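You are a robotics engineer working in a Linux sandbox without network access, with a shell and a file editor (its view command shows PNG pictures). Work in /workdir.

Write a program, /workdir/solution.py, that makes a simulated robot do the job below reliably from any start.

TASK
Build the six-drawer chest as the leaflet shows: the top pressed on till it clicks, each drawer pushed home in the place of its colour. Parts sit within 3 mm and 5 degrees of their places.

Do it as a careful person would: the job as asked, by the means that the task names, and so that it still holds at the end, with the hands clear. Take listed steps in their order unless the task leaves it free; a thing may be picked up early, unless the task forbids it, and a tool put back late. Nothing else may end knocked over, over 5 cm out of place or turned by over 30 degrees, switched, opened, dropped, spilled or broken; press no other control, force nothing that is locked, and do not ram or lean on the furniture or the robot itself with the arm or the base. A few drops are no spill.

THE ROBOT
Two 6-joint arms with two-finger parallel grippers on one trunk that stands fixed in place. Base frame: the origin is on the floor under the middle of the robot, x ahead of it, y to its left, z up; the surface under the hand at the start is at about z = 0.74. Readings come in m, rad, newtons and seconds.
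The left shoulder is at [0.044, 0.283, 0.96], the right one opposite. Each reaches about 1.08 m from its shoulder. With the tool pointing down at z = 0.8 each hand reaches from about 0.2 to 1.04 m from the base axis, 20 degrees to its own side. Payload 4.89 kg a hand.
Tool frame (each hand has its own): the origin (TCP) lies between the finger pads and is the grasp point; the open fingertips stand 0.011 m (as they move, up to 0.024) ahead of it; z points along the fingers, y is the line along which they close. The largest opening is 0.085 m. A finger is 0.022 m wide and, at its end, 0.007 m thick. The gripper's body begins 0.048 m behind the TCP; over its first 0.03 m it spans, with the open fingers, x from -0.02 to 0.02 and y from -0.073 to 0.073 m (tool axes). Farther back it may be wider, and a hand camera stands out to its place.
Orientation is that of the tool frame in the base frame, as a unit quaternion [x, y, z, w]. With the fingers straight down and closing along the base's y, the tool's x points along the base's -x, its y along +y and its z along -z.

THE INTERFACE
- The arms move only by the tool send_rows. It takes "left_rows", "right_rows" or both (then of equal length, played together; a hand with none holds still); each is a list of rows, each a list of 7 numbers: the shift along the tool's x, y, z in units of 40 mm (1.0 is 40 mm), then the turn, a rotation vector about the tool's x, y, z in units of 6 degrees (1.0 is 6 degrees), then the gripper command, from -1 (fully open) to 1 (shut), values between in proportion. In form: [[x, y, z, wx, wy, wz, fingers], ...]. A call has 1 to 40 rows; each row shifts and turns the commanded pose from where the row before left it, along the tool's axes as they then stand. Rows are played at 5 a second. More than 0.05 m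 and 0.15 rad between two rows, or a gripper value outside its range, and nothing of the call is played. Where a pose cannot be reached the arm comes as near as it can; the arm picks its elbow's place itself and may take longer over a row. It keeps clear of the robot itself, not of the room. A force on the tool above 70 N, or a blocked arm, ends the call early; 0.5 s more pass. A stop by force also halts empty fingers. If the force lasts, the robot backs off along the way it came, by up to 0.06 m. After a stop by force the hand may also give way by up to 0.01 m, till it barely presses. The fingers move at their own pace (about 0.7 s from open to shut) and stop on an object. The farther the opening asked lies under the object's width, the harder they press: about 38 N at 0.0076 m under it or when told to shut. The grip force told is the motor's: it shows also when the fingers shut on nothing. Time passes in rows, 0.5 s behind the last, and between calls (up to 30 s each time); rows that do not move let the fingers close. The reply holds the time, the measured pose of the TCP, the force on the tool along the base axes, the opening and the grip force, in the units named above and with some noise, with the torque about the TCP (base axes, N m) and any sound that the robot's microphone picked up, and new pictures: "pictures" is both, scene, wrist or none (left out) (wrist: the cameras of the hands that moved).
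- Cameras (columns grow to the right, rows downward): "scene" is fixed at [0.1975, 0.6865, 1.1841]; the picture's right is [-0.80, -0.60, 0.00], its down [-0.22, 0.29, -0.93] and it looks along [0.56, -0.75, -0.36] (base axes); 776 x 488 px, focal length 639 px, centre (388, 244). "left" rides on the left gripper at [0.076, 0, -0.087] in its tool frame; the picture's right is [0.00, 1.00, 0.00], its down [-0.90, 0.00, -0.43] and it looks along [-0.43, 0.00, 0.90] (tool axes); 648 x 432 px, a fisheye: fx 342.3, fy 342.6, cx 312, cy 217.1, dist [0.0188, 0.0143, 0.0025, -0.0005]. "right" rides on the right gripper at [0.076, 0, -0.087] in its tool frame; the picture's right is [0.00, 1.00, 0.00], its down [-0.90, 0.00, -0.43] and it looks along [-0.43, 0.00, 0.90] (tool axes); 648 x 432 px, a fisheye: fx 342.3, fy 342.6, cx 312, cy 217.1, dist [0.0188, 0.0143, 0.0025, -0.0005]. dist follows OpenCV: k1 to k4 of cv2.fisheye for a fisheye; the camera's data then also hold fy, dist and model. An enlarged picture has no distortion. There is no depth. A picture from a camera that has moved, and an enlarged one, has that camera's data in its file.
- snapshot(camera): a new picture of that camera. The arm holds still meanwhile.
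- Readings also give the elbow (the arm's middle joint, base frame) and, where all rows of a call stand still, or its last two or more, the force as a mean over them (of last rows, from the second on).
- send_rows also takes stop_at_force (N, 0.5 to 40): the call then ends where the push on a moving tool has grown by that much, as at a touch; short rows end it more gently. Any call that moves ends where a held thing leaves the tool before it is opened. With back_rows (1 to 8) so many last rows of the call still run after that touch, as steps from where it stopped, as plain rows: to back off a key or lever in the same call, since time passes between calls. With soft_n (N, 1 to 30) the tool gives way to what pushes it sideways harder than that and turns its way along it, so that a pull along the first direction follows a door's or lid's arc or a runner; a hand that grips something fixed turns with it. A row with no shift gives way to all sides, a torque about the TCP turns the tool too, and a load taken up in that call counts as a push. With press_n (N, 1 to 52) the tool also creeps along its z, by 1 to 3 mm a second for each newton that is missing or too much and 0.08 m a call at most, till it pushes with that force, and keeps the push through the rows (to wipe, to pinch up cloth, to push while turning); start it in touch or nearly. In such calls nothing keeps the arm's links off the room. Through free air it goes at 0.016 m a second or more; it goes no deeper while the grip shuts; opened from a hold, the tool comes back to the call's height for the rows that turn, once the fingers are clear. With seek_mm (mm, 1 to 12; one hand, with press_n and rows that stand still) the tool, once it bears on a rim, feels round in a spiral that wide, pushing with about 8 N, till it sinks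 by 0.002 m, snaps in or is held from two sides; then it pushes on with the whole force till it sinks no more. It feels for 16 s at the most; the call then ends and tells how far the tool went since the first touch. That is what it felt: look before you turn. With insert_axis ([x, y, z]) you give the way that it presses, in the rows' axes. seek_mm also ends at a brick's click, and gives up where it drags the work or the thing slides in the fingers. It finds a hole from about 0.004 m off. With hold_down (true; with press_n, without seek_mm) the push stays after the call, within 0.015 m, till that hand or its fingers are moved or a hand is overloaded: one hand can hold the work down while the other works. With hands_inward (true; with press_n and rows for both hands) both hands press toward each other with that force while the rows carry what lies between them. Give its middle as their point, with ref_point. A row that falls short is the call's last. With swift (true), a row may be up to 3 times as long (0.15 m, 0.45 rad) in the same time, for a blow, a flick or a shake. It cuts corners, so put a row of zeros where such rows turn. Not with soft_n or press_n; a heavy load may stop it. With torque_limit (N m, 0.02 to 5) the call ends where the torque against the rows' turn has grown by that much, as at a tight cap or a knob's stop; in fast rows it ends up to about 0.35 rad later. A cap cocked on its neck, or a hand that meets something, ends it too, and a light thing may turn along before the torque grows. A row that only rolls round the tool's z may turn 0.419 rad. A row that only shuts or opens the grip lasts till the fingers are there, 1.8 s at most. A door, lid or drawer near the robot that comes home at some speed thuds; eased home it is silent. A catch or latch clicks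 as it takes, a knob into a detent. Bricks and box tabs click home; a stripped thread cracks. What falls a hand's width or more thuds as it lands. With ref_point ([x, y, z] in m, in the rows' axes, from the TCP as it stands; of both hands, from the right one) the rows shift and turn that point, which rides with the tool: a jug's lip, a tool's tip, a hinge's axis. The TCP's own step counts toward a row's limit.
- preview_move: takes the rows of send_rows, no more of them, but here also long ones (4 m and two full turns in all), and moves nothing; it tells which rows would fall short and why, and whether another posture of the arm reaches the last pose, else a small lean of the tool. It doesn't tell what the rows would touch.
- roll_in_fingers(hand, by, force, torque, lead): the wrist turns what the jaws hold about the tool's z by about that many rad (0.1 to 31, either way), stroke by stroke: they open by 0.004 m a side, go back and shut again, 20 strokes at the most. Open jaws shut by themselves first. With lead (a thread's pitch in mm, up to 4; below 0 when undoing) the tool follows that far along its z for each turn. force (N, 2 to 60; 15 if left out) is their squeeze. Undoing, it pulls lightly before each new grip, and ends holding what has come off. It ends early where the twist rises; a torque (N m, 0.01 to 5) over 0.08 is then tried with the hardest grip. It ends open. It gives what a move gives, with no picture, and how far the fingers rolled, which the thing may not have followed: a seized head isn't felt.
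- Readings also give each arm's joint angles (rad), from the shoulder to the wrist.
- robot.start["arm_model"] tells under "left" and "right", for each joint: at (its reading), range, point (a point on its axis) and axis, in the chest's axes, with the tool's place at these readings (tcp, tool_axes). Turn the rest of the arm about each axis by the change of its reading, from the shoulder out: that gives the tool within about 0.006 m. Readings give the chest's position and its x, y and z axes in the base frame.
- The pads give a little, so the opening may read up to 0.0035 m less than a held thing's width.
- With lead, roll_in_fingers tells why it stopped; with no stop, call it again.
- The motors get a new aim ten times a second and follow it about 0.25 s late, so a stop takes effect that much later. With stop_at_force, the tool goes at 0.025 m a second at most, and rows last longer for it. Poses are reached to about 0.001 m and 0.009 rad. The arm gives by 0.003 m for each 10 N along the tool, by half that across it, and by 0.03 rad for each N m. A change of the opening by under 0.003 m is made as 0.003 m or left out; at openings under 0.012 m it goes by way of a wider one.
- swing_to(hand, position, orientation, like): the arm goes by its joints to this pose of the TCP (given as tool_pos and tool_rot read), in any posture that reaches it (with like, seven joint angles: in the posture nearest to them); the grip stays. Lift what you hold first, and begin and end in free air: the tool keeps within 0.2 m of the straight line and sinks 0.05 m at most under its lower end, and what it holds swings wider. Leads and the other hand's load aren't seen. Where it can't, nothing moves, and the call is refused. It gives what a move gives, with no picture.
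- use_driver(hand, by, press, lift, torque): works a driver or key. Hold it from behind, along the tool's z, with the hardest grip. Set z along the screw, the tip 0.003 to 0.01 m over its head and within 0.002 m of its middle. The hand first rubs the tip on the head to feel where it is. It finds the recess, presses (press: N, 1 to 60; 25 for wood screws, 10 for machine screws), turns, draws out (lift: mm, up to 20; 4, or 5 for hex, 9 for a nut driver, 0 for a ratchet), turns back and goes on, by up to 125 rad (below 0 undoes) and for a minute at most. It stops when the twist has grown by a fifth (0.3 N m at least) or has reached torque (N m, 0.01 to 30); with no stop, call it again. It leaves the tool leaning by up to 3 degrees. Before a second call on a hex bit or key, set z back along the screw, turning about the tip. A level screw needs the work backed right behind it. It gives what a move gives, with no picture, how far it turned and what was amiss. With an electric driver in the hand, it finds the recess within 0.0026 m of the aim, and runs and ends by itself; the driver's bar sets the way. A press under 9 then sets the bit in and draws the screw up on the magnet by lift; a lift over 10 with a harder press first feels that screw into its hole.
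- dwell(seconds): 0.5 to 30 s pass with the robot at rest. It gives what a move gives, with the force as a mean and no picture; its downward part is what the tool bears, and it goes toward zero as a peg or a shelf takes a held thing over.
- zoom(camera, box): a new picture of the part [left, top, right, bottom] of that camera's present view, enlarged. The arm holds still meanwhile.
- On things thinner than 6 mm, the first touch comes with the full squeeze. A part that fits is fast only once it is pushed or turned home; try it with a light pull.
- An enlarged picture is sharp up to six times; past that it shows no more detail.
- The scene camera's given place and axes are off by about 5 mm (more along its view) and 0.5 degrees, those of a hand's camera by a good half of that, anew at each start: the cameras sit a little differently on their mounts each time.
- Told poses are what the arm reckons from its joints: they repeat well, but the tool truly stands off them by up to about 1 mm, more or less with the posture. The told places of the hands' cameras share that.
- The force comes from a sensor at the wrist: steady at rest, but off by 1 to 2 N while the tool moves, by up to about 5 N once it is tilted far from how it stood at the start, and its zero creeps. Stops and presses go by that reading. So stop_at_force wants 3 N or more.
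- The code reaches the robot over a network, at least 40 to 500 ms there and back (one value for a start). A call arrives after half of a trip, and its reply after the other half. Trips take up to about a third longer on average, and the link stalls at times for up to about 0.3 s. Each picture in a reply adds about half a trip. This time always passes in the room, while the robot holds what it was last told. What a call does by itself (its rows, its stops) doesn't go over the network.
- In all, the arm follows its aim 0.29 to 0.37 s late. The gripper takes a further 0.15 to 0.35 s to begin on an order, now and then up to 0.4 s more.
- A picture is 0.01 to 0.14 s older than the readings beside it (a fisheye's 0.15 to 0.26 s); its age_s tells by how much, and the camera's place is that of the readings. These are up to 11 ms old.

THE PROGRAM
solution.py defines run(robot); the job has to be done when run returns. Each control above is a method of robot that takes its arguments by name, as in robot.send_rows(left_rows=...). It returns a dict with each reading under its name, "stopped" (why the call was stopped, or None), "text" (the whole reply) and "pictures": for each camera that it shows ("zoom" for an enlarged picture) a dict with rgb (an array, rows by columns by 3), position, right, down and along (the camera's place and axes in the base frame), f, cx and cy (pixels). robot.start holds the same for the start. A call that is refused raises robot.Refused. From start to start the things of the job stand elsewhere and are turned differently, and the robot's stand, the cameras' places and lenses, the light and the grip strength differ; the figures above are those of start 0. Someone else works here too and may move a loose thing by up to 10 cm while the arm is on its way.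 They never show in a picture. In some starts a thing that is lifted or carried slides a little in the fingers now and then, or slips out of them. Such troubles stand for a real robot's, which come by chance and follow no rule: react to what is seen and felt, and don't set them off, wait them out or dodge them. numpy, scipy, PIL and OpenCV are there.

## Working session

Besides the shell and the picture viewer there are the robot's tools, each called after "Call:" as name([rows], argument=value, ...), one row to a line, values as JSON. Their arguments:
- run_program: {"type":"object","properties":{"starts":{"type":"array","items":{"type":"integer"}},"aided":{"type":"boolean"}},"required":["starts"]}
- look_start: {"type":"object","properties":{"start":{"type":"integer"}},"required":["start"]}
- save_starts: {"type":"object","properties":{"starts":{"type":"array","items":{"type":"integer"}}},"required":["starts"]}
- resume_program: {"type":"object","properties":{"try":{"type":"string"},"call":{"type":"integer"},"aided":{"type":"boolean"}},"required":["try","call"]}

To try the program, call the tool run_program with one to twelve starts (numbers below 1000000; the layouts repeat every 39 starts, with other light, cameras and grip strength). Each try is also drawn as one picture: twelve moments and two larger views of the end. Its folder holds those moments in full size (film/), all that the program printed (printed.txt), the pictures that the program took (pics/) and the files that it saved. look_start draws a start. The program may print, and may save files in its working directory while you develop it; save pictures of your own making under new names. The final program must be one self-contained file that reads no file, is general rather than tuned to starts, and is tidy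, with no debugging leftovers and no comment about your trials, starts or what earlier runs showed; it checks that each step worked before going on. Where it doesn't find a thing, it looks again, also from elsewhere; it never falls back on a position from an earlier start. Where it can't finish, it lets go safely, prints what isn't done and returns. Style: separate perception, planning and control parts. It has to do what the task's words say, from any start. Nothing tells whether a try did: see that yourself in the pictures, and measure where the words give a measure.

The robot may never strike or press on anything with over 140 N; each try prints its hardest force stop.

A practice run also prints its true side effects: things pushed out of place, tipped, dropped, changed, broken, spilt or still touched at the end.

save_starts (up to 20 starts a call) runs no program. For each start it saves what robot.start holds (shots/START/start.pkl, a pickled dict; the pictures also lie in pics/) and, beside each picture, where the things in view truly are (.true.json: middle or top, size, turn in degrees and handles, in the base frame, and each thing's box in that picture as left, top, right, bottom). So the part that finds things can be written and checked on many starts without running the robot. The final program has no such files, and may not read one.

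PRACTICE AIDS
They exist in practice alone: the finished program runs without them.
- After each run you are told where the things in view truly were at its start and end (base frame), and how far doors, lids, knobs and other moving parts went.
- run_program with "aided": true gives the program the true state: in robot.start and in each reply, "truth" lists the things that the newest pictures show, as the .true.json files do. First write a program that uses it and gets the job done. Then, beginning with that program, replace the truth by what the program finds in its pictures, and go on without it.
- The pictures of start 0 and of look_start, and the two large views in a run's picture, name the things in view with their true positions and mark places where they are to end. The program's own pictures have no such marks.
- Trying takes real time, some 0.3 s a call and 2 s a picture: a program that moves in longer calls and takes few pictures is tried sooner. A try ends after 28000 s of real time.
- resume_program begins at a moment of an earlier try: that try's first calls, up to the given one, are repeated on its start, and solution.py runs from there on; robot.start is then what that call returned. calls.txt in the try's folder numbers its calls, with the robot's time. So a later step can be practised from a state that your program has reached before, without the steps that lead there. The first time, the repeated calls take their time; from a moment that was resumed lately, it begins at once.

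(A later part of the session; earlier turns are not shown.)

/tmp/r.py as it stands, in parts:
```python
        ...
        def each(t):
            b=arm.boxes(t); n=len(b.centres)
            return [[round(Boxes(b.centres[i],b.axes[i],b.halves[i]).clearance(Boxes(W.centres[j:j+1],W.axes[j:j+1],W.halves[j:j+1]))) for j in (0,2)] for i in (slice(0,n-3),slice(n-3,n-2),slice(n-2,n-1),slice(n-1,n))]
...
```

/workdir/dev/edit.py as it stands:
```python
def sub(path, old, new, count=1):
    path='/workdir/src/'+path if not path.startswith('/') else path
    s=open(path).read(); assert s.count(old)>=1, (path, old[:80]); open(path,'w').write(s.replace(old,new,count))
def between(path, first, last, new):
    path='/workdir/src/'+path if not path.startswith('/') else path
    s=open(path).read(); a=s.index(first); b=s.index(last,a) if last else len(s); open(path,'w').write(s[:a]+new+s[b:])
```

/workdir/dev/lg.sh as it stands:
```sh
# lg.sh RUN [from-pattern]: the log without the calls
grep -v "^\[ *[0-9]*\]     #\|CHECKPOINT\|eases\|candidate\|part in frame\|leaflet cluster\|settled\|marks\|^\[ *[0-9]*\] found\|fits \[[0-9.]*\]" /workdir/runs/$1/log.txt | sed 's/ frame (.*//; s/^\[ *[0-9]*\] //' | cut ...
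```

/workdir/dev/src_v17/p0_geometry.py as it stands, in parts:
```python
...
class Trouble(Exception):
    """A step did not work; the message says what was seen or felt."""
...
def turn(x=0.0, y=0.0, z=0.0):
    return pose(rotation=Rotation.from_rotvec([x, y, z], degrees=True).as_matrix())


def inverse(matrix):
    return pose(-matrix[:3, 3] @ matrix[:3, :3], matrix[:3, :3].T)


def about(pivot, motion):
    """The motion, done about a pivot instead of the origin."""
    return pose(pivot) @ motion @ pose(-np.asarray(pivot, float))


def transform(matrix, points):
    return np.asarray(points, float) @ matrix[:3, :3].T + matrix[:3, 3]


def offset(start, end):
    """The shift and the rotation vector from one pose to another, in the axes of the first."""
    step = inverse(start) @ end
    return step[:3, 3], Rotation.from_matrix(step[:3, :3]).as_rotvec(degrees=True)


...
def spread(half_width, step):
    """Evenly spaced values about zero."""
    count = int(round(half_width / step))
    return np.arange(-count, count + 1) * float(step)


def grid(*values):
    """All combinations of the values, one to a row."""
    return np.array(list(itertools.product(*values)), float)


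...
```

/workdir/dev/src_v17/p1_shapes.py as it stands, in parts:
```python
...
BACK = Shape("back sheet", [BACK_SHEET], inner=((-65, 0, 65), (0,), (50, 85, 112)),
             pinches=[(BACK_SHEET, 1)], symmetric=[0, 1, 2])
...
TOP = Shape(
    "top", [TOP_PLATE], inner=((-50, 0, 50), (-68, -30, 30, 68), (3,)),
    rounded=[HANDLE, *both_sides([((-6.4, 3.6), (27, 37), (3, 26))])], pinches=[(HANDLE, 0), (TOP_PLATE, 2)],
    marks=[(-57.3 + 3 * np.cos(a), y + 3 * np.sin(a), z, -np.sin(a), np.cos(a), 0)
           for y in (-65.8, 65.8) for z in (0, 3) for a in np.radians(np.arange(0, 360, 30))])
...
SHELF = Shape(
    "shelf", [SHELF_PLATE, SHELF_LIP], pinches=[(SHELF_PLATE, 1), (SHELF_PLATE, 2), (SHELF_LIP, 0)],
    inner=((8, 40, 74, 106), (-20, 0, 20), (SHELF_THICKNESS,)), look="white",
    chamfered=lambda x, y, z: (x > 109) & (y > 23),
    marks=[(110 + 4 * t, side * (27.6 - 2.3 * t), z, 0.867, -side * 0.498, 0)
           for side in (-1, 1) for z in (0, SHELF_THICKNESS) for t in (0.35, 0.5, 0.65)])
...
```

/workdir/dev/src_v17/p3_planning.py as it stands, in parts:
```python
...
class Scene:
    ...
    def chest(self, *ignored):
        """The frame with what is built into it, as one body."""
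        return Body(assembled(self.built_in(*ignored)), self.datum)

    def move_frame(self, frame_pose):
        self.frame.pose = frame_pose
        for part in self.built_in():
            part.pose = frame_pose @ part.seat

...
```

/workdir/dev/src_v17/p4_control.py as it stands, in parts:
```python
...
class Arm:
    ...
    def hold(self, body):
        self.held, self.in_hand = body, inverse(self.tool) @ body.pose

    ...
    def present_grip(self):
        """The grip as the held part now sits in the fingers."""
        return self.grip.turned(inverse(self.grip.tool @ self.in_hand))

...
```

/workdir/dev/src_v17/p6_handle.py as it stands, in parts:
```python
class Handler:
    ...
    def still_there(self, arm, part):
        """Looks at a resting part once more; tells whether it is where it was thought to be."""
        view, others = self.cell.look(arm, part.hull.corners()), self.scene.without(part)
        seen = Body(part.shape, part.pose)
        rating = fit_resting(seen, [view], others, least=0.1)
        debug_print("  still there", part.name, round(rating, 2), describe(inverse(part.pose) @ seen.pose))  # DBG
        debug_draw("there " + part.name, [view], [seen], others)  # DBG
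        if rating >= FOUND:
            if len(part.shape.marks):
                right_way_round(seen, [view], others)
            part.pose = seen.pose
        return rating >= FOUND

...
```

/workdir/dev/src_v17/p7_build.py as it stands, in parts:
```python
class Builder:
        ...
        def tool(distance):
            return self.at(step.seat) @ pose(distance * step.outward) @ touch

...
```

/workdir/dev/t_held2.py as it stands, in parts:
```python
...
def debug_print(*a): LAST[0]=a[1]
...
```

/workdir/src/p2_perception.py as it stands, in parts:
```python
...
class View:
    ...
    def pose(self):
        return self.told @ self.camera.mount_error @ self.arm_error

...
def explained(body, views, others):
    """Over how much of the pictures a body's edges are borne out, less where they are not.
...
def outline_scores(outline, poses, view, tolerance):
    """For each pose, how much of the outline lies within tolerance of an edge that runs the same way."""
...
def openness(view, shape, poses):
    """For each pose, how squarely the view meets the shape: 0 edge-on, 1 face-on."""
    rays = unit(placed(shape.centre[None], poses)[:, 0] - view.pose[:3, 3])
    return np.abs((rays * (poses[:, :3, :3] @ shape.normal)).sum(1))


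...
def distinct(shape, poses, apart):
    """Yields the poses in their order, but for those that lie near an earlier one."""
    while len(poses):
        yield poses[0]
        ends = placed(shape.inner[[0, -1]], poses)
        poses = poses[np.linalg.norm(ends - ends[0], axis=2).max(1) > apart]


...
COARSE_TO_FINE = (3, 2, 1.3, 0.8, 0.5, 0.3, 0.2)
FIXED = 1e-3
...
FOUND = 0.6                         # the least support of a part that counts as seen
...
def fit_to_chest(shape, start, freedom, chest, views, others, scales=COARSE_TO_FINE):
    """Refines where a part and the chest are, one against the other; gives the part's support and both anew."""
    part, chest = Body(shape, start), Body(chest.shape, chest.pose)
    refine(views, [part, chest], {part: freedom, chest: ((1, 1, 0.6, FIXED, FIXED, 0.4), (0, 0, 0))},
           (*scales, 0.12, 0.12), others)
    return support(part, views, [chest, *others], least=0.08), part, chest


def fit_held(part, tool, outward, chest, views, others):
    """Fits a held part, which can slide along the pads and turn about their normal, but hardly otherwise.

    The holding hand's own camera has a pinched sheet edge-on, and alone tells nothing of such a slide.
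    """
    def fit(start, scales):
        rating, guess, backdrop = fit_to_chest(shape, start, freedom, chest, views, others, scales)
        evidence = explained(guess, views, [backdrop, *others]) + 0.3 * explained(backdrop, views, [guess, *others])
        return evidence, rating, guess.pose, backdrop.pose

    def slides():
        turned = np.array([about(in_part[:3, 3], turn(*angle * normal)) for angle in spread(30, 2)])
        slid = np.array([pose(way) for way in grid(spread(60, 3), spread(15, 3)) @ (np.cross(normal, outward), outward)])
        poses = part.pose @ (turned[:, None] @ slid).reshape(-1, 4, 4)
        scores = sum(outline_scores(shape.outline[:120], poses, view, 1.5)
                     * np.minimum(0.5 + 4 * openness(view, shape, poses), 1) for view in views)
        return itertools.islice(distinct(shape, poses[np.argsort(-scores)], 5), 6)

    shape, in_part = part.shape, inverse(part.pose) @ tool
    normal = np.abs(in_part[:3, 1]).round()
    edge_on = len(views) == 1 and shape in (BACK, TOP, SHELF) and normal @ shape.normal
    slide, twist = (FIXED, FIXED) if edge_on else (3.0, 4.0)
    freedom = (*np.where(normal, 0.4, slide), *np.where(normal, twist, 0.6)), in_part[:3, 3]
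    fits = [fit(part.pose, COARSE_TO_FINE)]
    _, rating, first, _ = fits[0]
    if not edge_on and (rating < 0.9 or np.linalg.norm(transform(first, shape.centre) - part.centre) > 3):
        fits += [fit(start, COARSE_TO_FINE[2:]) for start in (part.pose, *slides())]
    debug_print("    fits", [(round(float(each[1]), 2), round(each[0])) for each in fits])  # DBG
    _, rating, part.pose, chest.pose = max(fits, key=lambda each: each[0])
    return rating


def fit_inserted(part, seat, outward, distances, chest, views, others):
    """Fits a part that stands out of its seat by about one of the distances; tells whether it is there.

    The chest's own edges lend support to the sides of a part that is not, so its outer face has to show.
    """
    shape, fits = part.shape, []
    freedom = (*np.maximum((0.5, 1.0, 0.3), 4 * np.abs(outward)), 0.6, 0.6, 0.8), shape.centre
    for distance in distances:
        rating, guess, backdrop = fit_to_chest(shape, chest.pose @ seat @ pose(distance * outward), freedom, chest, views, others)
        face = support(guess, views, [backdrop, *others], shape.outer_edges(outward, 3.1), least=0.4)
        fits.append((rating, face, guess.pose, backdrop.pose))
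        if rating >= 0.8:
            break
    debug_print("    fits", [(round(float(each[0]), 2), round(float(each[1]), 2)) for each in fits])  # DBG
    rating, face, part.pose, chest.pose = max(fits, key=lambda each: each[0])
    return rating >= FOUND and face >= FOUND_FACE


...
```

View /tmp/m.png

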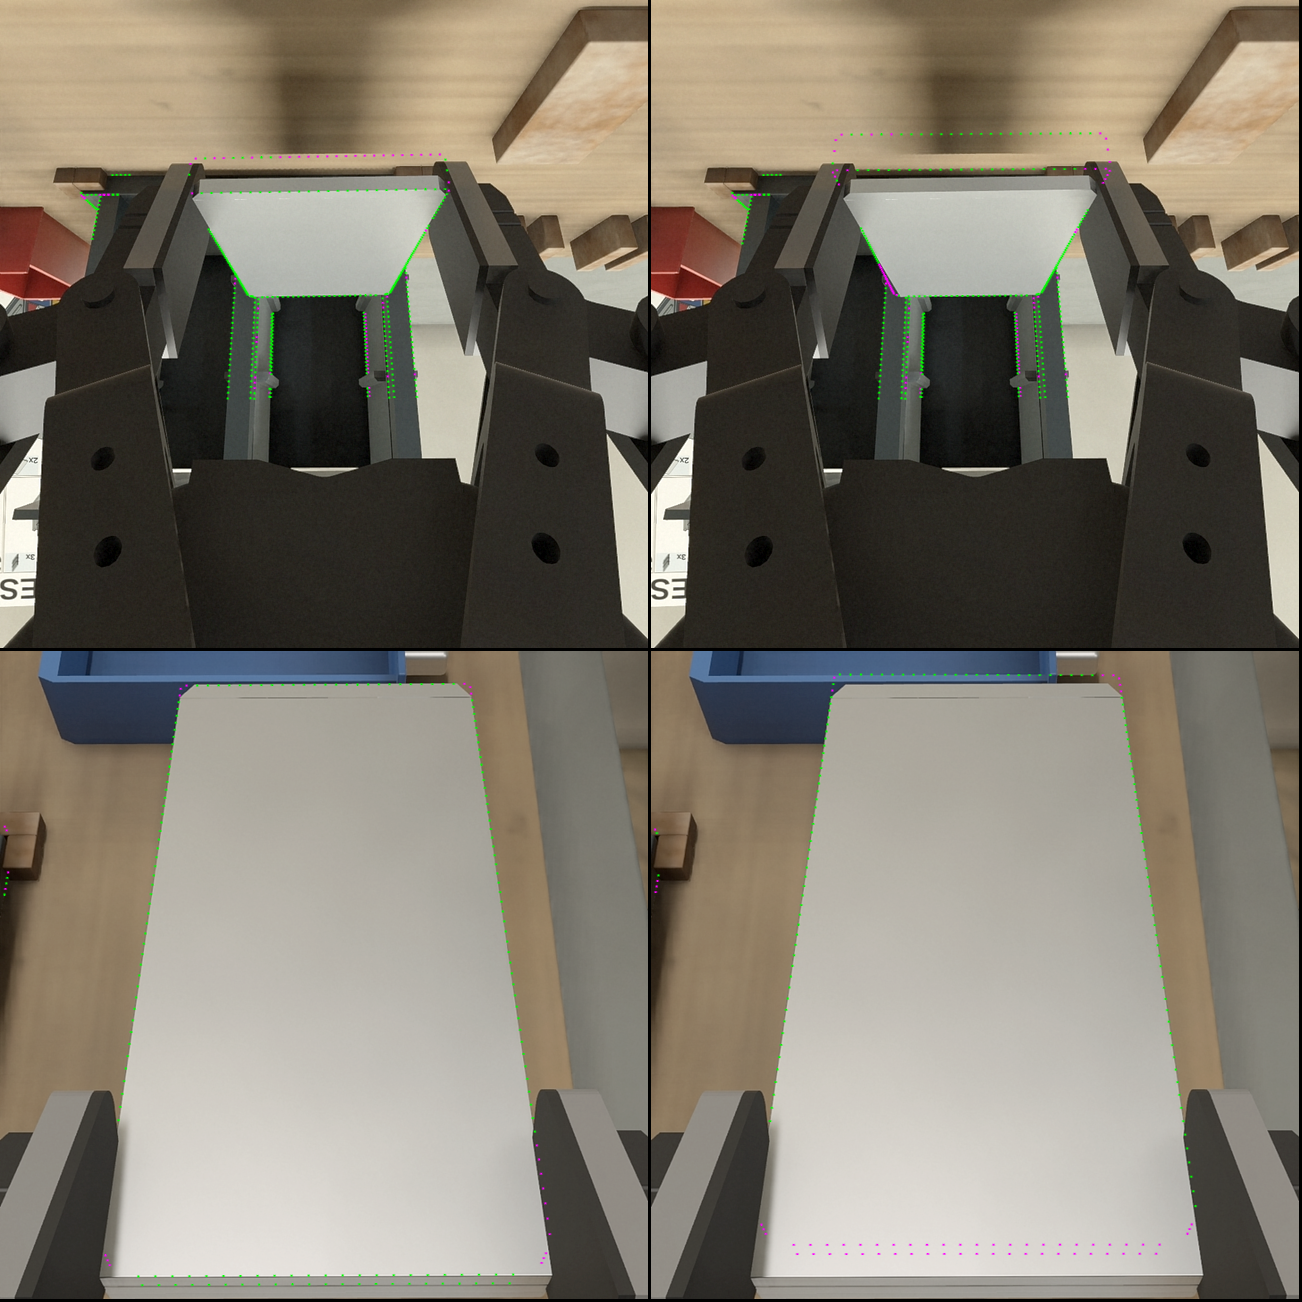

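```bash
cd /workdir; cat > /tmp/e.py <<'EOF'
exec(open('/workdir/dev/edit.py').read())
between('p2_perception.py','def fit_held(','def fit_inserted(','''def fit_held(part, tool, outward, chest, views, others):
    """Fits a held part, which can slide along the pads and turn about their normal, but hardly otherwise.

    The holding hand's own camera has a pinched sheet edge-on, and alone tells nothing of such a slide.
    A shelf that fits badly may also have been taken the wrong way up or round.
    """
    def fit(start, scales=COARSE_TO_FINE, doubt=0):
        freedom = spreads, transform(inverse(start), tool[:3, 3])
        rating, guess, backdrop = fit_to_chest(shape, start, freedom, chest, views, others, scales)
        evidence = explained(guess, views, [backdrop, *others]) + 0.3 * explained(backdrop, views, [guess, *others])
        return evidence - doubt, rating, guess.pose, backdrop.pose

    def slides():
        turned = np.array([about(in_part[:3, 3], turn(*angle * normal)) for angle in spread(30, 2)])
        slid = np.array([pose(way) for way in grid(spread(60, 3), spread(15, 3)) @ (np.cross(normal, outward), outward)])
        poses = part.pose @ (turned[:, None] @ slid).reshape(-1, 4, 4)
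        scores = sum(outline_scores(shape.outline[:120], poses, view, 1.5)
                     * np.minimum(0.7 + 4 * openness(view, shape, poses), 1) for view in views)
        return itertools.islice(distinct(shape, poses[np.argsort(-scores)], 5), 15)

    def best():
        return max(fits, key=lambda each: each[0])

    shape, in_part = part.shape, inverse(part.pose) @ tool
    normal = np.abs(in_part[:3, 1]).round()
    edge_on = len(views) == 1 and shape in (BACK, TOP, SHELF) and normal @ shape.normal
    slide, twist = (FIXED, FIXED) if edge_on else (3.0, 4.0)
    spreads = (*np.where(normal, 0.4, slide), *np.where(normal, twist, 0.6))
    fits = [fit(part.pose)]
    _, rating, first, _ = best()
    if not edge_on and (rating < 0.9 or np.linalg.norm(transform(first, shape.centre) - part.centre) > 3):
        for start in (part.pose, *slides()):
            if len(fits) < 8 or best()[1] < 0.8:
                fits.append(fit(start, COARSE_TO_FINE[2:]))
        if shape is SHELF and best()[1] < 0.9:
            fits += [fit(part.pose @ half_turn, doubt=10) for half_turn in shape.half_turns]
    debug_print("    fits", [(round(float(each[1]), 2), round(each[0])) for each in fits])  # DBG
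    _, rating, part.pose, chest.pose = best()
    return rating


''')
sub('p6_handle.py','''        if rating >= FOUND:
            scene.move_frame(chest.pose)
            part.pose = seen.pose
            arm.hold(part)
        return rating >= FOUND''','''        if rating < FOUND:
            return False
        turned_over = np.linalg.norm(offset(part.pose, seen.pose)[1]) > 90
        scene.move_frame(chest.pose)
        part.pose = seen.pose
        arm.hold(part)
        if turned_over:
            arm.grip = arm.present_grip()
            raise Trouble(f"the {part.name} was taken the wrong way round")
        return True''')
EOF
python3 /tmp/e.py
export OMP_NUM_THREADS=1; (python3 dev/t_held2.py shelf 028_start43 028_start50 028_start56 025_start50 025_start43 024_start42 024_start50 > /tmp/a.txt 2>&1 & python3 dev/t_held2.py shelf 028_start83 028_start84 025_start54 025_start57 025_start58 024_start54 024_start56 > /tmp/b.txt 2>&1; wait); cat /tmp/a.txt /tmp/b.txt | cut -c1-250
```

```text
025_start50 d043_gauge_shelf.jpg 0 r 0.93 (was 0.66) err 40.0 (-0.13 -0.52 -0.30 | -179.69 -2.20 0.37) 
      from (1.30 -0.88 -3.80 | 0.48 -1.90 0.41) [(0.8, 60), (0.82, 63), (0.48, 5), (0.61, 31), (0.61, 30), (0.65, 46), (0.47, 2), (0.61, 30), (0.93, 68), (0.72, 44), (0.75, 59)]
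025_start50 d043_gauge_shelf.jpg 1 r 0.82 (was 0.66) err 4.8 (-4.56 0.01 -1.73 | 0.06 -1.00 0.13) 
      from (-5.15 0.00 0.68 | -0.00 4.27 -0.00) [(0.82, 78), (0.82, 78), (0.66, 47), (0.65, 46), (0.5, 14), (0.51, 17), (0.66, 47), (0.37, -25), (0.81, 64), (0.67, 37), (0.75, 60)]
025_start50 d043_gauge_shelf.jpg 2 r 0.82 (was 0.66) err 4.8 (-4.56 0.01 -1.64 | 0.05 -1.01 0.13) 
      from (0.77 -0.00 -0.63 | 0.00 2.97 0.00) [(0.65, 46), (0.65, 46), (0.65, 46), (0.5, 14), (0.52, 18), (0.65, 46), (0.66, 48), (0.51, 17), (0.38, -22), (0.38, -24), (0.5, 13), (0.58, 20), (0.57, 18), (0.74, 61), (0.82, 79), (0.93, 67), (0.71, 44)
025_start50 d044_gauge_shelf.jpg 0 r 0.86 (was 0.69) err 40.0 (0.11 -0.59 -1.12 | -179.58 -2.40 0.39) 
      from (-0.16 -0.02 -0.48 | 0.12 -0.47 -0.16) [(0.69, 97), (0.69, 97), (0.69, 97), (0.69, 100), (0.69, 85), (0.57, 52), (0.57, 52), (0.67, 81), (0.57, 50), (0.69, 98), (0.69, 97), (0.72, 97), (0.67, 91), (0.54, 14), (0.66, 85), (0.68, 77), (0.38,
025_start50 d044_gauge_shelf.jpg 1 r 0.86 (was 0.69) err 40.1 (0.08 -0.53 -1.10 | -179.58 -2.40 0.39) 
      from (-3.87 0.00 -5.57 | 0.00 -5.90 -0.00) [(0.72, 96), (0.62, 51), (0.69, 98), (0.57, 51), (0.69, 98), (0.66, 59), (0.57, 53), (0.63, 71), (0.68, 75), (0.69, 99), (0.57, 52), (0.67, 80), (0.41, -57), (0.69, 99), (0.67, 74), (0.56, 50), (0.46, 
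025_start50 d044_gauge_shelf.jpg 2 r 0.87 (was 0.69) err 40.0 (0.03 -0.56 -0.98 | -179.58 -2.40 0.39) 
      from (-4.65 0.00 5.74 | 0.00 -1.92 0.00) [(0.69, 101), (0.69, 101), (0.69, 97), (0.57, 52), (0.68, 71), (0.69, 99), (0.72, 97), (0.69, 79), (0.66, 85), (0.58, 55), (0.57, 52), (0.56, 48), (0.67, 80), (0.47, 8), (0.42, -65), (0.72, 89), (0.67, 6
025_start50 d046_gauge_shelf.jpg 0 r 0.89 (was 1.00) err 34.4 (-9.18 0.39 -3.99 | 0.28 -19.01 0.19) 
      from (-4.43 0.03 -3.64 | 0.10 -19.00 -0.02) [(0.78, 40), (0.89, 42), (0.78, 40), (0.99, 29), (0.83, 25), (0.99, 28), (0.98, 27), (0.89, 43), (0.96, 41), (0.59, 2), (0.93, 25)]
025_start50 d046_gauge_shelf.jpg 1 r 0.82 (was 1.00) err 33.6 (-5.80 -0.27 0.11 | -0.04 -17.24 1.04) 
      from (-2.16 0.00 5.43 | 0.00 1.41 0.00) [(0.6, 12), (0.67, 2), (0.87, 23), (0.78, 40), (0.82, 44), (0.86, 23), (0.86, 23), (0.89, 43), (0.85, -6), (0.74, -14), (0.73, -18)]
025_start50 d046_gauge_shelf.jpg 2 r 0.89 (was 1.00) err 34.4 (-9.05 0.38 -4.00 | 0.27 -19.02 0.21) 
      from (-0.12 0.00 -6.67 | 0.00 -10.46 -0.00) [(0.53, 23), (0.54, 19), (0.78, 39), (0.89, 42), (0.87, 23), (0.89, 42), (0.78, 42), (0.86, 22), (0.89, 12), (0.51, 1), (0.58, 13)]
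025_start50 d047_gauge_shelf.jpg 1 r 0.80 (was 1.00) err 34.8 (-5.69 -0.42 0.07 | 0.01 -17.91 1.19) 
      from (4.56 -0.00 -0.12 | 0.00 -1.13 0.00) [(1.0, 46), (1.0, 46), (0.84, 37), (1.0, 46), (0.67, 30), (0.78, 31), (0.8, 70), (0.64, 50), (0.6, 28), (1.0, 46), (0.81, 68), (0.53, 30), (0.74, 47), (0.55, 28), (1.0, 46), (0.55, 17), (0.74, 59), (1.0
025_start50 d047_gauge_shelf.jpg 2 r 0.78 (was 1.00) err 54.4 (-54.05 0.22 -4.33 | -0.14 1.28 -0.17) 
      from (7.43 0.00 -4.76 | 0.00 -4.69 -0.00) [(0.46, 30), (0.44, 28), (1.0, 46), (0.58, 41), (1.0, 46), (0.66, 51), (1.0, 46), (0.78, 59), (1.0, 46), (1.0, 46), (0.65, 7), (0.63, 9), (0.49, 18), (0.55, 9), (0.57, 6), (0.51, 15), (0.93, 28), (1.0, 
025_start50 d048_gauge_shelf.jpg 1 r 0.82 (was 1.00) err 38.4 (-5.95 -0.21 0.09 | 0.03 -19.83 1.04) 
      from (-1.37 0.00 2.59 | -0.00 -2.65 -0.00) [(0.77, 36), (0.98, 45), (0.64, 29), (0.58, 24), (0.82, 70), (0.96, 44), (0.97, 45), (0.98, 45), (0.96, 35), (0.49, 4), (0.67, 8)]
025_start50 d048_gauge_shelf.jpg 2 r 0.82 (was 1.00) err 38.4 (-5.97 -0.22 0.09 | 0.03 -19.83 1.04) 
      from (-3.63 0.00 -6.87 | -0.00 5.83 -0.00) [(0.73, 34), (0.72, 33), (0.82, 70), (0.82, 36), (0.81, 62), (0.25, 29), (0.63, 25), (0.65, 7), (0.99, 35), (0.74, 24), (0.75, 24)]
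025_start50 d049_gauge_shelf.jpg 1 r 0.82 (was 1.00) err 43.3 (-7.96 -0.22 0.10 | 0.00 -22.04 1.00) 
      from (3.09 0.00 -1.98 | 0.00 0.65 0.00) [(0.98, 48), (0.98, 48), (0.82, 76), (0.97, 48), (0.82, 75), (0.76, 25), (0.97, 48), (0.66, 34), (0.39, 22), (0.85, 27), (0.51, 31)]
025_start50 d049_gauge_shelf.jpg 2 r 0.79 (was 1.00) err 56.1 (-55.83 0.19 -4.42 | 0.09 1.22 -0.10) 
      from (-7.59 0.00 -2.95 | -0.00 11.02 0.00) [(0.59, 44), (0.53, 31), (0.72, 17), (0.79, 66), (0.92, 49), (0.76, 45), (0.71, 20), (0.96, 48), (0.75, 13), (0.96, 48), (0.65, 10), (0.8, 30), (0.96, 48), (0.66, 44), (0.6, 36), (0.67, 12), (0.72, 40)
025_start50 d050_gauge_shelf.jpg 0 r 0.83 (was 0.90) err 52.7 (10.73 -0.07 4.45 | -0.09 -27.22 0.87) 
      from (18.88 0.07 5.68 | -0.14 -2.63 0.05) [(0.49, 31), (1.0, 43), (0.84, 74), (0.83, 75), (0.83, 75), (0.64, 4), (0.7, 12), (0.78, 18), (0.98, 32), (0.73, -11), (0.67, 5)]
025_start50 d050_gauge_shelf.jpg 1 r 0.83 (was 0.90) err 52.6 (10.59 -0.14 4.44 | -0.07 -27.20 0.87) 
      from (1.52 0.00 8.62 | 0.00 -3.15 0.00) [(0.89, 41), (0.58, 21), (0.83, 75), (0.97, 40), (0.84, 69), (0.66, 52), (0.97, 40), (0.84, 75), (0.34, -20), (0.89, 16), (0.65, 19)]
025_start50 d050_gauge_shelf.jpg 2 r 0.81 (was 0.90) err 36.1 (-35.94 0.28 -1.73 | -0.04 -0.90 -0.17) 
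      from (0.98 0.00 0.20 | -0.00 4.53 -0.00) [(0.72, 27), (0.72, 27), (0.97, 40), (0.96, 41), (0.83, 38), (0.81, 60), (0.97, 40), (0.81, 23), (0.51, 19), (0.35, 14), (0.73, 24)]
025_start50 d051_gauge_shelf.jpg 0 r 0.82 (was 0.86) err 10.2 (10.15 0.18 -0.36 | 0.02 -0.18 -0.28) 
      from (-6.64 -0.11 3.85 | 0.05 28.89 -0.25) [(0.3, -55), (0.33, -45), (0.51, 33), (0.84, 92), (0.84, 92), (0.69, 80), (0.82, 108), (0.6, -8), (0.34, -58), (0.34, -72), (0.32, -32)]
025_start50 d051_gauge_shelf.jpg 1 r 0.90 (was 0.86) err 40.2 (0.33 0.09 2.84 | -179.98 -0.04 -0.01) 
      from (0.79 -0.00 -2.98 | -0.00 -3.47 0.00) [(0.88, 100), (0.88, 100), (0.51, 32), (0.85, 94), (0.88, 101), (0.7, 82), (0.82, 104), (0.39, -28), (0.9, 136), (0.76, 90), (0.85, 110)]
025_start50 d051_gauge_shelf.jpg 2 r 0.83 (was 0.86) err 10.2 (10.14 0.32 -0.39 | 0.03 -0.18 -0.28) 
      from (16.40 -0.00 -3.28 | 0.00 -16.13 -0.00) [(0.28, -29), (0.28, -29), (0.85, 95), (0.88, 101), (0.83, 106), (0.59, -9), (0.85, 95), (0.5, 32), (0.29, -87), (0.19, -82), (0.18, -90)]
025_start50 d052_gauge_shelf.jpg 0 r 0.74 (was 0.85) err 40.7 (-0.37 -1.28 4.41 | 179.62 0.66 0.39) 
      from (-0.84 -2.33 2.03 | -0.14 1.10 0.57) [(0.67, 99), (0.67, 100), (0.67, 101), (0.66, 101), (0.66, 96), (0.74, 79), (0.82, 104), (0.68, 62), (0.74, 107), (0.77, 83), (0.62, 64)]
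025_start50 d052_gauge_shelf.jpg 1 r 0.74 (was 0.85) err 40.7 (-0.26 -1.35 4.31 | 179.62 0.66 0.39) 
      from (3.66 0.86 0.00 | 0.00 0.00 -2.00) [(0.82, 103), (0.82, 104), (0.81, 102), (0.82, 104), (0.73, 79), (0.82, 101), (0.8, 99), (0.69, 64), (0.74, 106), (0.76, 82), (0.62, 64)]
025_start50 d052_gauge_shelf.jpg 2 r 0.73 (was 0.85) err 40.5 (-0.26 -1.13 4.26 | 179.63 0.65 0.39) 
      from (4.57 7.55 0.00 | 0.00 0.00 -1.22) [(0.81, 101), (0.81, 97), (0.81, 104), (0.82, 102), (0.82, 103), (0.81, 102), (0.81, 94), (0.74, 76), (0.73, 106), (0.76, 84), (0.83, 82)]
025_start50 d053_gauge_shelf.jpg 0 r 0.99 (was 0.83) err 40.1 (-0.07 0.00 2.87 | 179.87 -0.09 -0.01) 
      from (-0.41 -0.37 -2.73 | -0.19 -0.74 -0.34) [(0.83, 47), (0.79, 53), (0.78, 70), (1.0, 57), (0.82, 77), (0.98, 56), (0.83, 47), (0.73, 67), (0.99, 107), (0.66, 40), (0.92, 67)]
025_start50 d053_gauge_shelf.jpg 1 r 0.99 (was 0.83) err 40.3 (-0.16 0.22 2.84 | 179.88 -0.09 -0.01) 
      from (-1.33 0.00 -4.22 | 0.00 -2.80 -0.00) [(0.83, 49), (0.79, 53), (0.77, 69), (0.78, 72), (0.75, 64), (0.98, 58), (0.63, 10), (0.83, 47), (0.97, 57), (0.78, 50), (0.98, 58), (1.0, 61), (0.45, 7), (0.56, 14), (0.56, 19), (0.71, -1), (0.98, 56)
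025_start50 d053_gauge_shelf.jpg 2 r 0.82 (was 0.83) err 7.5 (6.56 -0.38 2.81 | 0.06 1.90 1.06) 
      from (-8.29 0.00 6.08 | -0.00 12.73 -0.00) [(0.33, 18), (0.37, 24), (0.77, 69), (0.82, 78), (0.83, 49), (0.98, 55), (1.0, 59), (0.63, 10), (0.76, 14), (0.65, 3), (0.69, 6)]
025_start50 d055_gauge_shelf.jpg 0 r 0.91 (was 0.80) err 41.5 (-6.88 0.37 0.79 | -179.95 -1.71 -0.68) 
      from (-2.48 -0.06 -2.76 | 0.18 -1.56 -0.37) [(0.82, 75), (0.86, 59), (0.81, 74), (0.81, 74), (0.96, 51), (0.97, 54), (0.96, 51), (0.86, 60), (0.91, 77), (0.52, -14), (0.72, 14)]
025_start50 d056_gauge_shelf.jpg 0 r 0.99 (was 0.82) err 41.2 (-5.88 0.54 0.19 | 179.87 -1.90 -0.68) 
      from (1.31 0.30 -0.64 | 0.02 -0.00 0.05) [(0.82, 42), (0.81, 40), (0.81, 40), (0.97, 28), (0.65, 14), (0.96, 27), (0.96, 24), (0.96, 24), (0.99, 47), (0.56, 1), (0.69, 4)]
025_start50 d056_gauge_shelf.jpg 1 r 0.99 (was 0.82) err 41.4 (-5.75 0.34 0.17 | 179.88 -1.91 -0.66) 
      from (4.52 0.00 -1.13 | -0.00 3.42 -0.00) [(0.82, 40), (0.82, 40), (0.82, 42), (0.65, 16), (0.84, 44), (0.97, 27), (0.86, 41), (0.96, 24), (0.99, 46), (0.5, 0), (0.67, 7)]
025_start50 d056_gauge_shelf.jpg 2 r 0.78 (was 0.82) err 10.7 (-9.84 0.23 -3.87 | -0.14 -2.69 -0.38) 
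      from (-2.27 0.00 7.16 | -0.00 1.59 -0.00) [(0.83, 41), (0.48, 17), (0.81, 40), (0.82, 40), (0.59, 9), (0.86, 41), (0.78, 45), (0.88, 42), (0.59, 17), (0.97, 23), (0.84, 43), (0.93, 14), (0.99, 30), (0.83, 39), (0.67, -3), (0.4, -9), (0.69, 25),
025_start50 d081_gauge_shelf.jpg 0 r 1.00 (was 0.99) err 15.1 (-0.70 0.02 -0.02 | 0.03 -8.13 -0.08) 
      from (-0.24 -0.12 -3.53 | 0.27 -25.43 -0.11) [(0.67, 76), (0.45, 10), (0.99, 96), (0.92, 92), (0.99, 95), (0.99, 90), (1.0, 103), (0.94, 99)]
025_start50 d081_gauge_shelf.jpg 1 r 0.92 (was 0.99) err 15.6 (2.80 0.13 0.32 | 0.07 -8.25 -0.04) 
      from (12.07 0.00 4.43 | 0.00 -3.13 0.00) [(0.94, 70), (0.68, 34), (0.92, 96), (0.99, 70), (0.94, 74), (0.98, 93), (0.93, 72), (0.99, 71)]
025_start50 d081_gauge_shelf.jpg 2 r 0.99 (was 0.99) err 15.1 (-0.40 0.15 -0.00 | 0.01 -8.15 -0.06) 
      from (-5.29 -0.00 -3.89 | 0.00 -0.17 0.00) [(0.98, 94), (0.31, -24), (0.99, 100), (0.99, 101), (0.87, 58), (0.88, 57), (0.83, 57), (0.92, 62)]
025_start50 d082_gauge_shelf.jpg 1 r 0.99 (was 0.98) err 7.6 (0.86 0.11 -0.03 | -0.04 -4.12 -0.02) 
      from (1.71 -0.00 -2.74 | -0.00 -5.15 -0.00) [(0.99, 43)]
024_start42 d040_gauge_shelf.jpg 0 r 0.86 (was 0.75) err 105.9 (113.96 0.06 0.10 | -0.03 0.01 -179.96) 
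      from (-1.03 0.68 0.41 | -0.49 0.40 -0.10) [(0.73, 98), (0.73, 98), (0.73, 98), (0.73, 99), (0.75, 119), (0.73, 97), (0.75, 113), (0.72, 80), (0.75, 118), (0.73, 99), (0.73, 99), (0.73, 98), (0.63, 34), (0.68, 70), (0.75, 112), (0.69, 76), (0.8,
024_start42 d040_gauge_shelf.jpg 1 r 0.86 (was 0.75) err 106.0 (113.98 -0.24 0.09 | -0.09 0.02 179.99) 
      from (1.29 0.00 -8.61 | 0.00 -3.06 -0.00) [(0.75, 103), (0.74, 101), (0.75, 104), (0.75, 103), (0.75, 103), (0.74, 103), (0.78, 120), (0.69, 70), (0.72, 85), (0.59, 40), (0.75, 102), (0.72, 97), (0.68, 58), (0.65, 60), (0.59, 21), (0.8, 117), (
024_start42 d040_gauge_shelf.jpg 2 r 0.86 (was 0.75) err 105.9 (114.03 -0.24 0.16 | -0.09 0.02 179.99) 
      from (4.08 0.00 -4.75 | 0.00 -3.16 -0.00) [(0.74, 102), (0.82, 122), (0.75, 104), (0.75, 103), (0.74, 103), (0.75, 104), (0.72, 84), (0.7, 70), (0.67, 52), (0.71, 85), (0.86, 138)]
024_start42 d041_gauge_shelf.jpg 0 r 1.00 (was 0.85) err 106.1 (113.79 -0.04 -0.09 | -0.02 -0.02 179.97) 
      from (-1.28 0.16 -0.83 | 0.43 0.37 -0.12) [(0.84, 26), (0.84, 26), (0.85, 27), (0.8, 16), (0.75, 15), (0.79, 19), (0.69, 23), (0.75, 34), (0.85, 26), (0.71, 19), (0.8, 17), (0.57, -6), (0.51, -6), (0.73, 9), (0.62, 17), (0.69, 29), (0.72, 3), (
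024_start42 d041_gauge_shelf.jpg 1 r 1.00 (was 0.85) err 105.9 (114.02 -0.02 0.01 | 0.03 0.01 179.99) 
      from (4.01 0.00 5.19 | 0.00 -4.38 -0.00) [(0.85, 27), (0.29, -2), (0.85, 30), (0.85, 27), (0.72, 19), (0.69, 23), (0.76, 17), (0.86, 28), (0.71, 16), (0.77, 39), (1.0, 43)]
024_start42 d041_gauge_shelf.jpg 2 r 1.00 (was 0.85) err 106.1 (113.73 0.01 -0.02 | 0.04 -0.02 -179.98) 
      from (-3.79 0.00 4.26 | 0.00 5.75 -0.00) [(0.85, 27), (0.85, 28), (0.85, 28), (0.75, 34), (0.85, 27), (0.85, 17), (0.83, 21), (0.48, -5), (0.14, -9), (0.47, -4), (0.57, -5), (0.84, 18), (0.62, 17), (0.61, 1), (0.46, -3), (0.76, 17), (0.76, 5), 
024_start50 d046_gauge_shelf.jpg 0 r 0.49 (was 0.42) err 2.3 (0.75 0.84 1.76 | -0.51 0.03 0.31) 
      from (0.25 -9.11 -0.41 | -0.19 -0.09 -0.11) [(0.49, 21), (0.35, 14), (0.49, 25), (0.34, -16), (0.35, -19), (0.39, 2), (0.35, -13), (0.42, 4), (0.45, 22), (0.5, 21), (0.34, 3), (0.51, 13), (0.48, 12), (0.37, 6), (0.47, 9), (0.38, 8), (0.33, 11),
024_start50 d046_gauge_shelf.jpg 1 r 0.61 (was 0.42) err 32.9 (-0.14 -9.52 -22.80 | -24.04 0.12 0.15) 
      from (0.00 -3.41 -9.55 | -5.37 0.00 0.00) [(0.46, 1), (0.43, 1), (0.33, -20), (0.5, 22), (0.59, 18), (0.37, -16), (0.53, 7), (0.54, 11), (0.53, 8), (0.38, -2), (0.49, 10), (0.53, 8), (0.4, 4), (0.61, 23), (0.41, 2), (0.55, 12), (0.34, 7), (0.41
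024_start50 d046_gauge_shelf.jpg 2 r 0.50 (was 0.42) err 2.3 (0.60 0.82 1.81 | -0.52 0.09 0.38) 
      from (0.00 -0.55 5.81 | 9.21 0.00 0.00) [(0.32, -7), (0.39, -2), (0.5, 22), (0.4, 20), (0.39, 15), (0.51, 14), (0.35, -19), (0.42, 2), (0.38, 15), (0.45, 17), (0.31, -14), (0.45, 5), (0.41, 19), (0.45, 16), (0.47, 21), (0.38, 0), (0.35, 15), (0
024_start50 d047_gauge_shelf.jpg 0 r 0.31 (was 0.26) err 70.7 (-0.50 64.78 27.88 | -1.04 -0.74 -0.31) 
      from (-0.38 16.53 14.62 | -20.12 -0.35 -0.03) [(0.28, -101), (0.22, -94), (0.32, -42), (0.3, -62), (0.24, -86), (0.31, -36), (0.27, -107), (0.28, -77), (0.25, -61), (0.26, -84), (0.27, -71), (0.25, -73), (0.26, -86), (0.29, -43), (0.31, -60), (
024_start50 d047_gauge_shelf.jpg 1 r 0.31 (was 0.26) err 0.7 (-0.15 0.66 -0.10 | 0.27 0.02 -0.03) 
      from (0.00 -1.57 -0.66 | 0.21 0.00 0.00) [(0.32, -47), (0.32, -45), (0.31, -43), (0.29, -90), (0.25, -74), (0.27, -84), (0.31, -61), (0.3, -84), (0.29, -91), (0.25, -87), (0.31, -60), (0.28, -82), (0.26, -87), (0.24, -103), (0.27, -63), (0.25, 
024_start50 d047_gauge_shelf.jpg 2 r 0.32 (was 0.26) err 57.5 (-0.46 57.13 -4.54 | -2.32 -0.30 0.06) 
      from (-0.00 8.42 3.17 | -23.74 0.00 0.00) [(0.3, -72), (0.24, -81), (0.32, -52), (0.24, -107), (0.3, -75), (0.28, -72), (0.28, -72), (0.27, -65), (0.32, -44), (0.26, -87), (0.25, -81), (0.36, -47), (0.22, -98), (0.29, -59), (0.31, -50), (0.24, 
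024_start50 d048_gauge_shelf.jpg 0 r 0.31 (was 0.28) err 72.4 (-1.05 65.01 28.14 | -1.25 -0.91 0.56) 
      from (0.03 16.95 14.66 | -20.15 -0.31 0.25) [(0.25, -104), (0.22, -94), (0.31, -36), (0.31, -68), (0.29, -85), (0.3, -76), (0.31, -25), (0.25, -101), (0.3, -53), (0.3, -77), (0.31, -64), (0.27, -82), (0.3, -80), (0.31, -53), (0.26, -73), (0.31,
024_start50 d048_gauge_shelf.jpg 1 r 0.31 (was 0.28) err 44.5 (-0.22 42.61 -11.50 | -3.38 0.05 -0.06) 
      from (0.00 -2.77 -0.53 | -1.76 0.00 -0.00) [(0.32, -65), (0.32, -60), (0.36, -55), (0.32, -66), (0.27, -70), (0.3, -80), (0.27, -69), (0.31, -78), (0.29, -69), (0.25, -70), (0.31, -82), (0.3, -69), (0.31, -59), (0.28, -74), (0.32, -69), (0.28, 
024_start50 d048_gauge_shelf.jpg 2 r 0.35 (was 0.28) err 57.6 (-0.38 57.06 -3.20 | -2.77 0.14 0.16) 
      from (0.00 3.26 -3.92 | -1.18 0.00 0.00) [(0.33, -50), (0.33, -59), (0.35, -53), (0.29, -67), (0.32, -76), (0.3, -76), (0.28, -95), (0.3, -79), (0.31, -63), (0.3, -71), (0.33, -67), (0.35, -39), (0.31, -66), (0.33, -51), (0.31, -87), (0.34, -69
shelf 228 bad 42 missed 8 416 s
024_start54 d035_gauge_shelf.jpg 1 r 1.00 (was 1.00) err 11.3 (0.24 -0.07 -0.09 | 0.01 -6.19 0.05) 
      from (1.19 0.00 -2.95 | -0.00 -5.15 0.00) [(1.0, 127), (0.99, 118), (1.0, 96), (0.98, 94), (0.95, 113), (0.97, 116), (0.94, 116), (0.54, 53)]
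024_start54 d035_gauge_shelf.jpg 2 r 1.00 (was 1.00) err 11.4 (0.61 -0.07 -0.04 | 0.01 -6.20 0.06) 
      from (6.30 0.00 1.81 | -0.00 -3.00 -0.00) [(0.98, 87), (0.99, 91), (0.99, 125), (1.0, 127), (0.9, 86), (0.68, 38), (0.55, 43), (0.72, 47)]
024_start54 d036_gauge_shelf.jpg 0 r 0.99 (was 0.98) err 10.3 (-0.60 -0.01 -0.02 | -0.03 -5.52 0.05) 
      from (-0.50 -0.03 -0.26 | -0.12 0.61 -0.04) [(0.41, 29), (0.42, 31), (0.99, 57), (0.99, 59), (0.99, 58), (0.98, 55), (0.89, 30), (0.51, 30)]
024_start54 d036_gauge_shelf.jpg 1 r 0.99 (was 0.98) err 10.2 (-0.42 -0.01 -0.04 | -0.03 -5.53 0.06) 
      from (1.52 0.00 -1.84 | -0.00 -11.74 -0.00) [(0.99, 57), (0.38, 38), (0.87, 28), (0.84, 28), (0.63, 16), (0.88, 31), (0.68, 15), (0.8, 24)]
024_start54 d036_gauge_shelf.jpg 2 r 0.99 (was 0.98) err 10.2 (-0.32 -0.01 -0.07 | -0.03 -5.54 0.06) 
      from (2.11 0.00 -4.15 | 0.00 -8.02 0.00) [(0.99, 57)]
shelf 162 bad 5 missed 0 189 s
```

```bash
cd /workdir; cat > /tmp/e.py <<'EOF'
exec(open('/workdir/dev/edit.py').read())
sub('p2_perception.py','''        if shape is SHELF and best()[1] < 0.9:
            fits += [fit(part.pose @ half_turn, doubt=10) for half_turn in shape.half_turns]''','''        if shape is SHELF and rating < 0.9:
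            fits += [fit(start @ half_turn, doubt=10) for start in (part.pose, best()[2]) for half_turn in shape.half_turns]''')
EOF
python3 /tmp/e.py; sed -i "s/,'\\\\n      from',describe(inverse(g\['got'\])@start),LAST\[0\],flush/,flush/" dev/t_held2.py; grep -n "print(run" dev/t_held2.py
export OMP_NUM_THREADS=1; ( (for n in upright top; do python3 dev/t_held2.py $n 028_start43 028_start83 028_start84 025_start42 028_start78; done) > /tmp/a.txt 2>&1 & (python3 dev/t_held2.py back 028_start83 028_start84 025_start48 024_start53 024_start40; python3 dev/t_held2.py drawer 028_start83 028_start84 028_start56) > /tmp/b.txt 2>&1; wait); cat /tmp/a.txt /tmp/b.txt | cut -c1-130 | head -60
```

```text
23:                print(run,g['file'],k,'r %.2f (was %.2f) err %.1f'%(r,g['rating'],err),describe(inverse(g['got'])@b.pose),flush=True)
upright 144 bad 0 missed 0 315 s
top 45 bad 0 missed 0 114 s
back 45 bad 0 missed 0 183 s
drawer 174 bad 0 missed 0 223 s
```

```bash
cd /workdir; sh dev/lg.sh 028_start84 | awk '/STEP the middle left drawer/,/STEP the middle right drawer/' | grep -v "fallen?\|fits\|seen " | head -50; echo; sh dev/lg.sh 028_start83 | awk '/STEP the middle right drawer/,/STEP the top left drawer/' | grep -v "fallen?\|fits\|seen " | head -30
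```

```text
STEP the middle left drawer blue
  still there blue drawer 0.99 (-0.07 -0.17 -0.54 | 0.00 -0.00 -0.04)
TROUBLE the right hand did not close on the blue drawer
  still there blue drawer 0.99 (-0.31 -0.88 0.10 | -0.00 -0.00 -0.03)
TROUBLE the blue drawer slipped out of the right hand
  still there blue drawer 0.99 (-0.73 -0.86 0.02 | -0.00 -0.00 0.00)
  gauge blue drawer 0.95 moved (0.76 -0.03 -0.77 | -0.07 -0.21 -0.04)
  gauge blue drawer 0.97 moved (-1.52 -0.34 0.40 | -0.05 0.06 0.02)
  still there blue drawer 0.97 (0.35 -0.40 0.16 | 0.00 -0.00 -0.00)
  gauge blue drawer 0.92 moved (0.43 -0.32 0.07 | 0.19 -0.21 0.37)
  gauge blue drawer 0.95 moved (0.19 -0.23 0.05 | 0.04 0.06 0.08)
  slid False (-43.50 -0.88 1.82 | -0.11 0.09 -0.17) [-1.45  0.01 -1.48]
  seat blue drawer 1.0 (-43.44 -0.54 0.00 | -0.05 -0.55 -0.44)
  pushed False [ 0.6 -0.1 -0.5] [-2.05 -0.12 -0.46]
  seat blue drawer 1.0 (0.00 -0.33 0.21 | 0.35 -0.51 0.30)
STEP the middle right drawer red
STEP the middle left drawer blue
  seat blue drawer 1.0 (-1.18 -0.81 1.95 | 0.12 0.67 0.08)
STEP the middle right drawer red

STEP the middle right drawer red
  still there red drawer 0.97 (-0.26 -0.17 -0.71 | -0.00 0.00 0.04)
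  gauge red drawer 0.95 moved (0.17 0.23 -0.70 | 0.07 -0.02 -0.13)
  gauge red drawer 0.92 moved (-1.84 0.03 0.69 | -0.15 2.80 0.04)
  still there red drawer 0.95 (-0.70 -0.57 0.28 | 0.00 -0.00 0.04)
  gauge red drawer 0.94 moved (0.33 -0.13 -0.58 | 0.03 -0.01 0.13)
  gauge red drawer 0.97 moved (-0.08 -0.22 0.28 | 0.01 -0.05 0.05)
  slid True (-63.55 0.23 2.63 | -0.21 0.41 0.07) [3.3 0.8 0. ]
  gauge red drawer 0.97 moved (-0.84 0.13 -18.23 | 0.22 -10.96 0.06)
TROUBLE the red drawer sits askew in the fingers
  gauge red drawer 0.95 moved (-0.68 0.10 -0.20 | 0.13 0.07 -0.07)
  still there red drawer 0.95 (-0.31 0.11 -0.39 | 0.00 -0.00 0.02)
  gauge red drawer 0.94 moved (0.77 -0.15 -0.61 | -0.07 -0.03 -0.04)
  gauge red drawer 0.97 moved (-0.11 -0.16 0.01 | -0.06 -0.15 0.08)
  slid False (-43.82 -0.58 0.94 | -0.11 -0.04 -0.19) [ 0.32  0.44 -1.69]
  seat red drawer 1.0 (-44.00 -0.21 -0.05 | -0.14 -0.59 -0.35)
  pushed False [-0.  -0.   0.2] [ 0.69  0.28 -0.39]
  seat red drawer 1.0 (-0.94 0.22 0.32 | 0.13 -0.33 0.09)
STEP the top left drawer red
STEP the middle right drawer red
  seat red drawer 1.0 (-2.13 0.23 1.61 | 0.14 -0.11 0.16)
  pushed False [ 0.5  0.1 -0. ] [-0.17  0.2   0.11]
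  seat red drawer 1.0 (-1.56 0.46 1.95 | -0.04 0.50 0.59)
STEP the top left drawer red
```

```bash
cd /workdir; awk '/STEP the middle left drawer/,/STEP the middle right drawer/' runs/028_start84/log.txt | grep -v "candidate\|resting fits\|marks\|found" | head -14 | cut -c1-330; ls runs/028_start84/d0[5-7]*there_blue*
```

```text
[1602] STEP the middle left drawer blue
[1602]   eases []
[1602]   eases [-41.0, -41.0, 5.6, 5.6]
[1611]   still there blue drawer 0.99 (-0.07 -0.17 -0.54 | 0.00 -0.00 -0.04)
[1620] TROUBLE the right hand did not close on the blue drawer
[1630] CHECKPOINT call 495 t=1225.6 stood down
[1655] CHECKPOINT call 506 t=None surveyed again
[1655]   eases []
[1655]   eases [-40.4, -40.4, -1.6, -1.6]
[1656]   eases 5.671324934706998
[1656]   eases 5.671324934706998
[1668]   still there blue drawer 0.99 (-0.31 -0.88 0.10 | -0.00 -0.00 -0.03)
[1678]     #514 t=1268 right [ 879.5 -370.8  837.2] err [0. 0. 0.] [0. 0. 0.] F [-0.7  0.1 -0.9] T [-0.02, -0.11, -0.01] gap 38.4 | stopped in row 6 (right hand): the held thing left the tool; the commanded pose is now the measured one
[1678] TROUBLE the blue drawer slipped out of the right hand
runs/028_start84/d059_there_blue_drawer.jpg
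runs/028_start84/d064_there_blue_drawer.jpg
runs/028_start84/d065_there_blue_drawer.jpg
runs/028_start84/d066_there_blue_drawer.jpg
runs/028_start84/d069_there_blue_drawer.jpg
```

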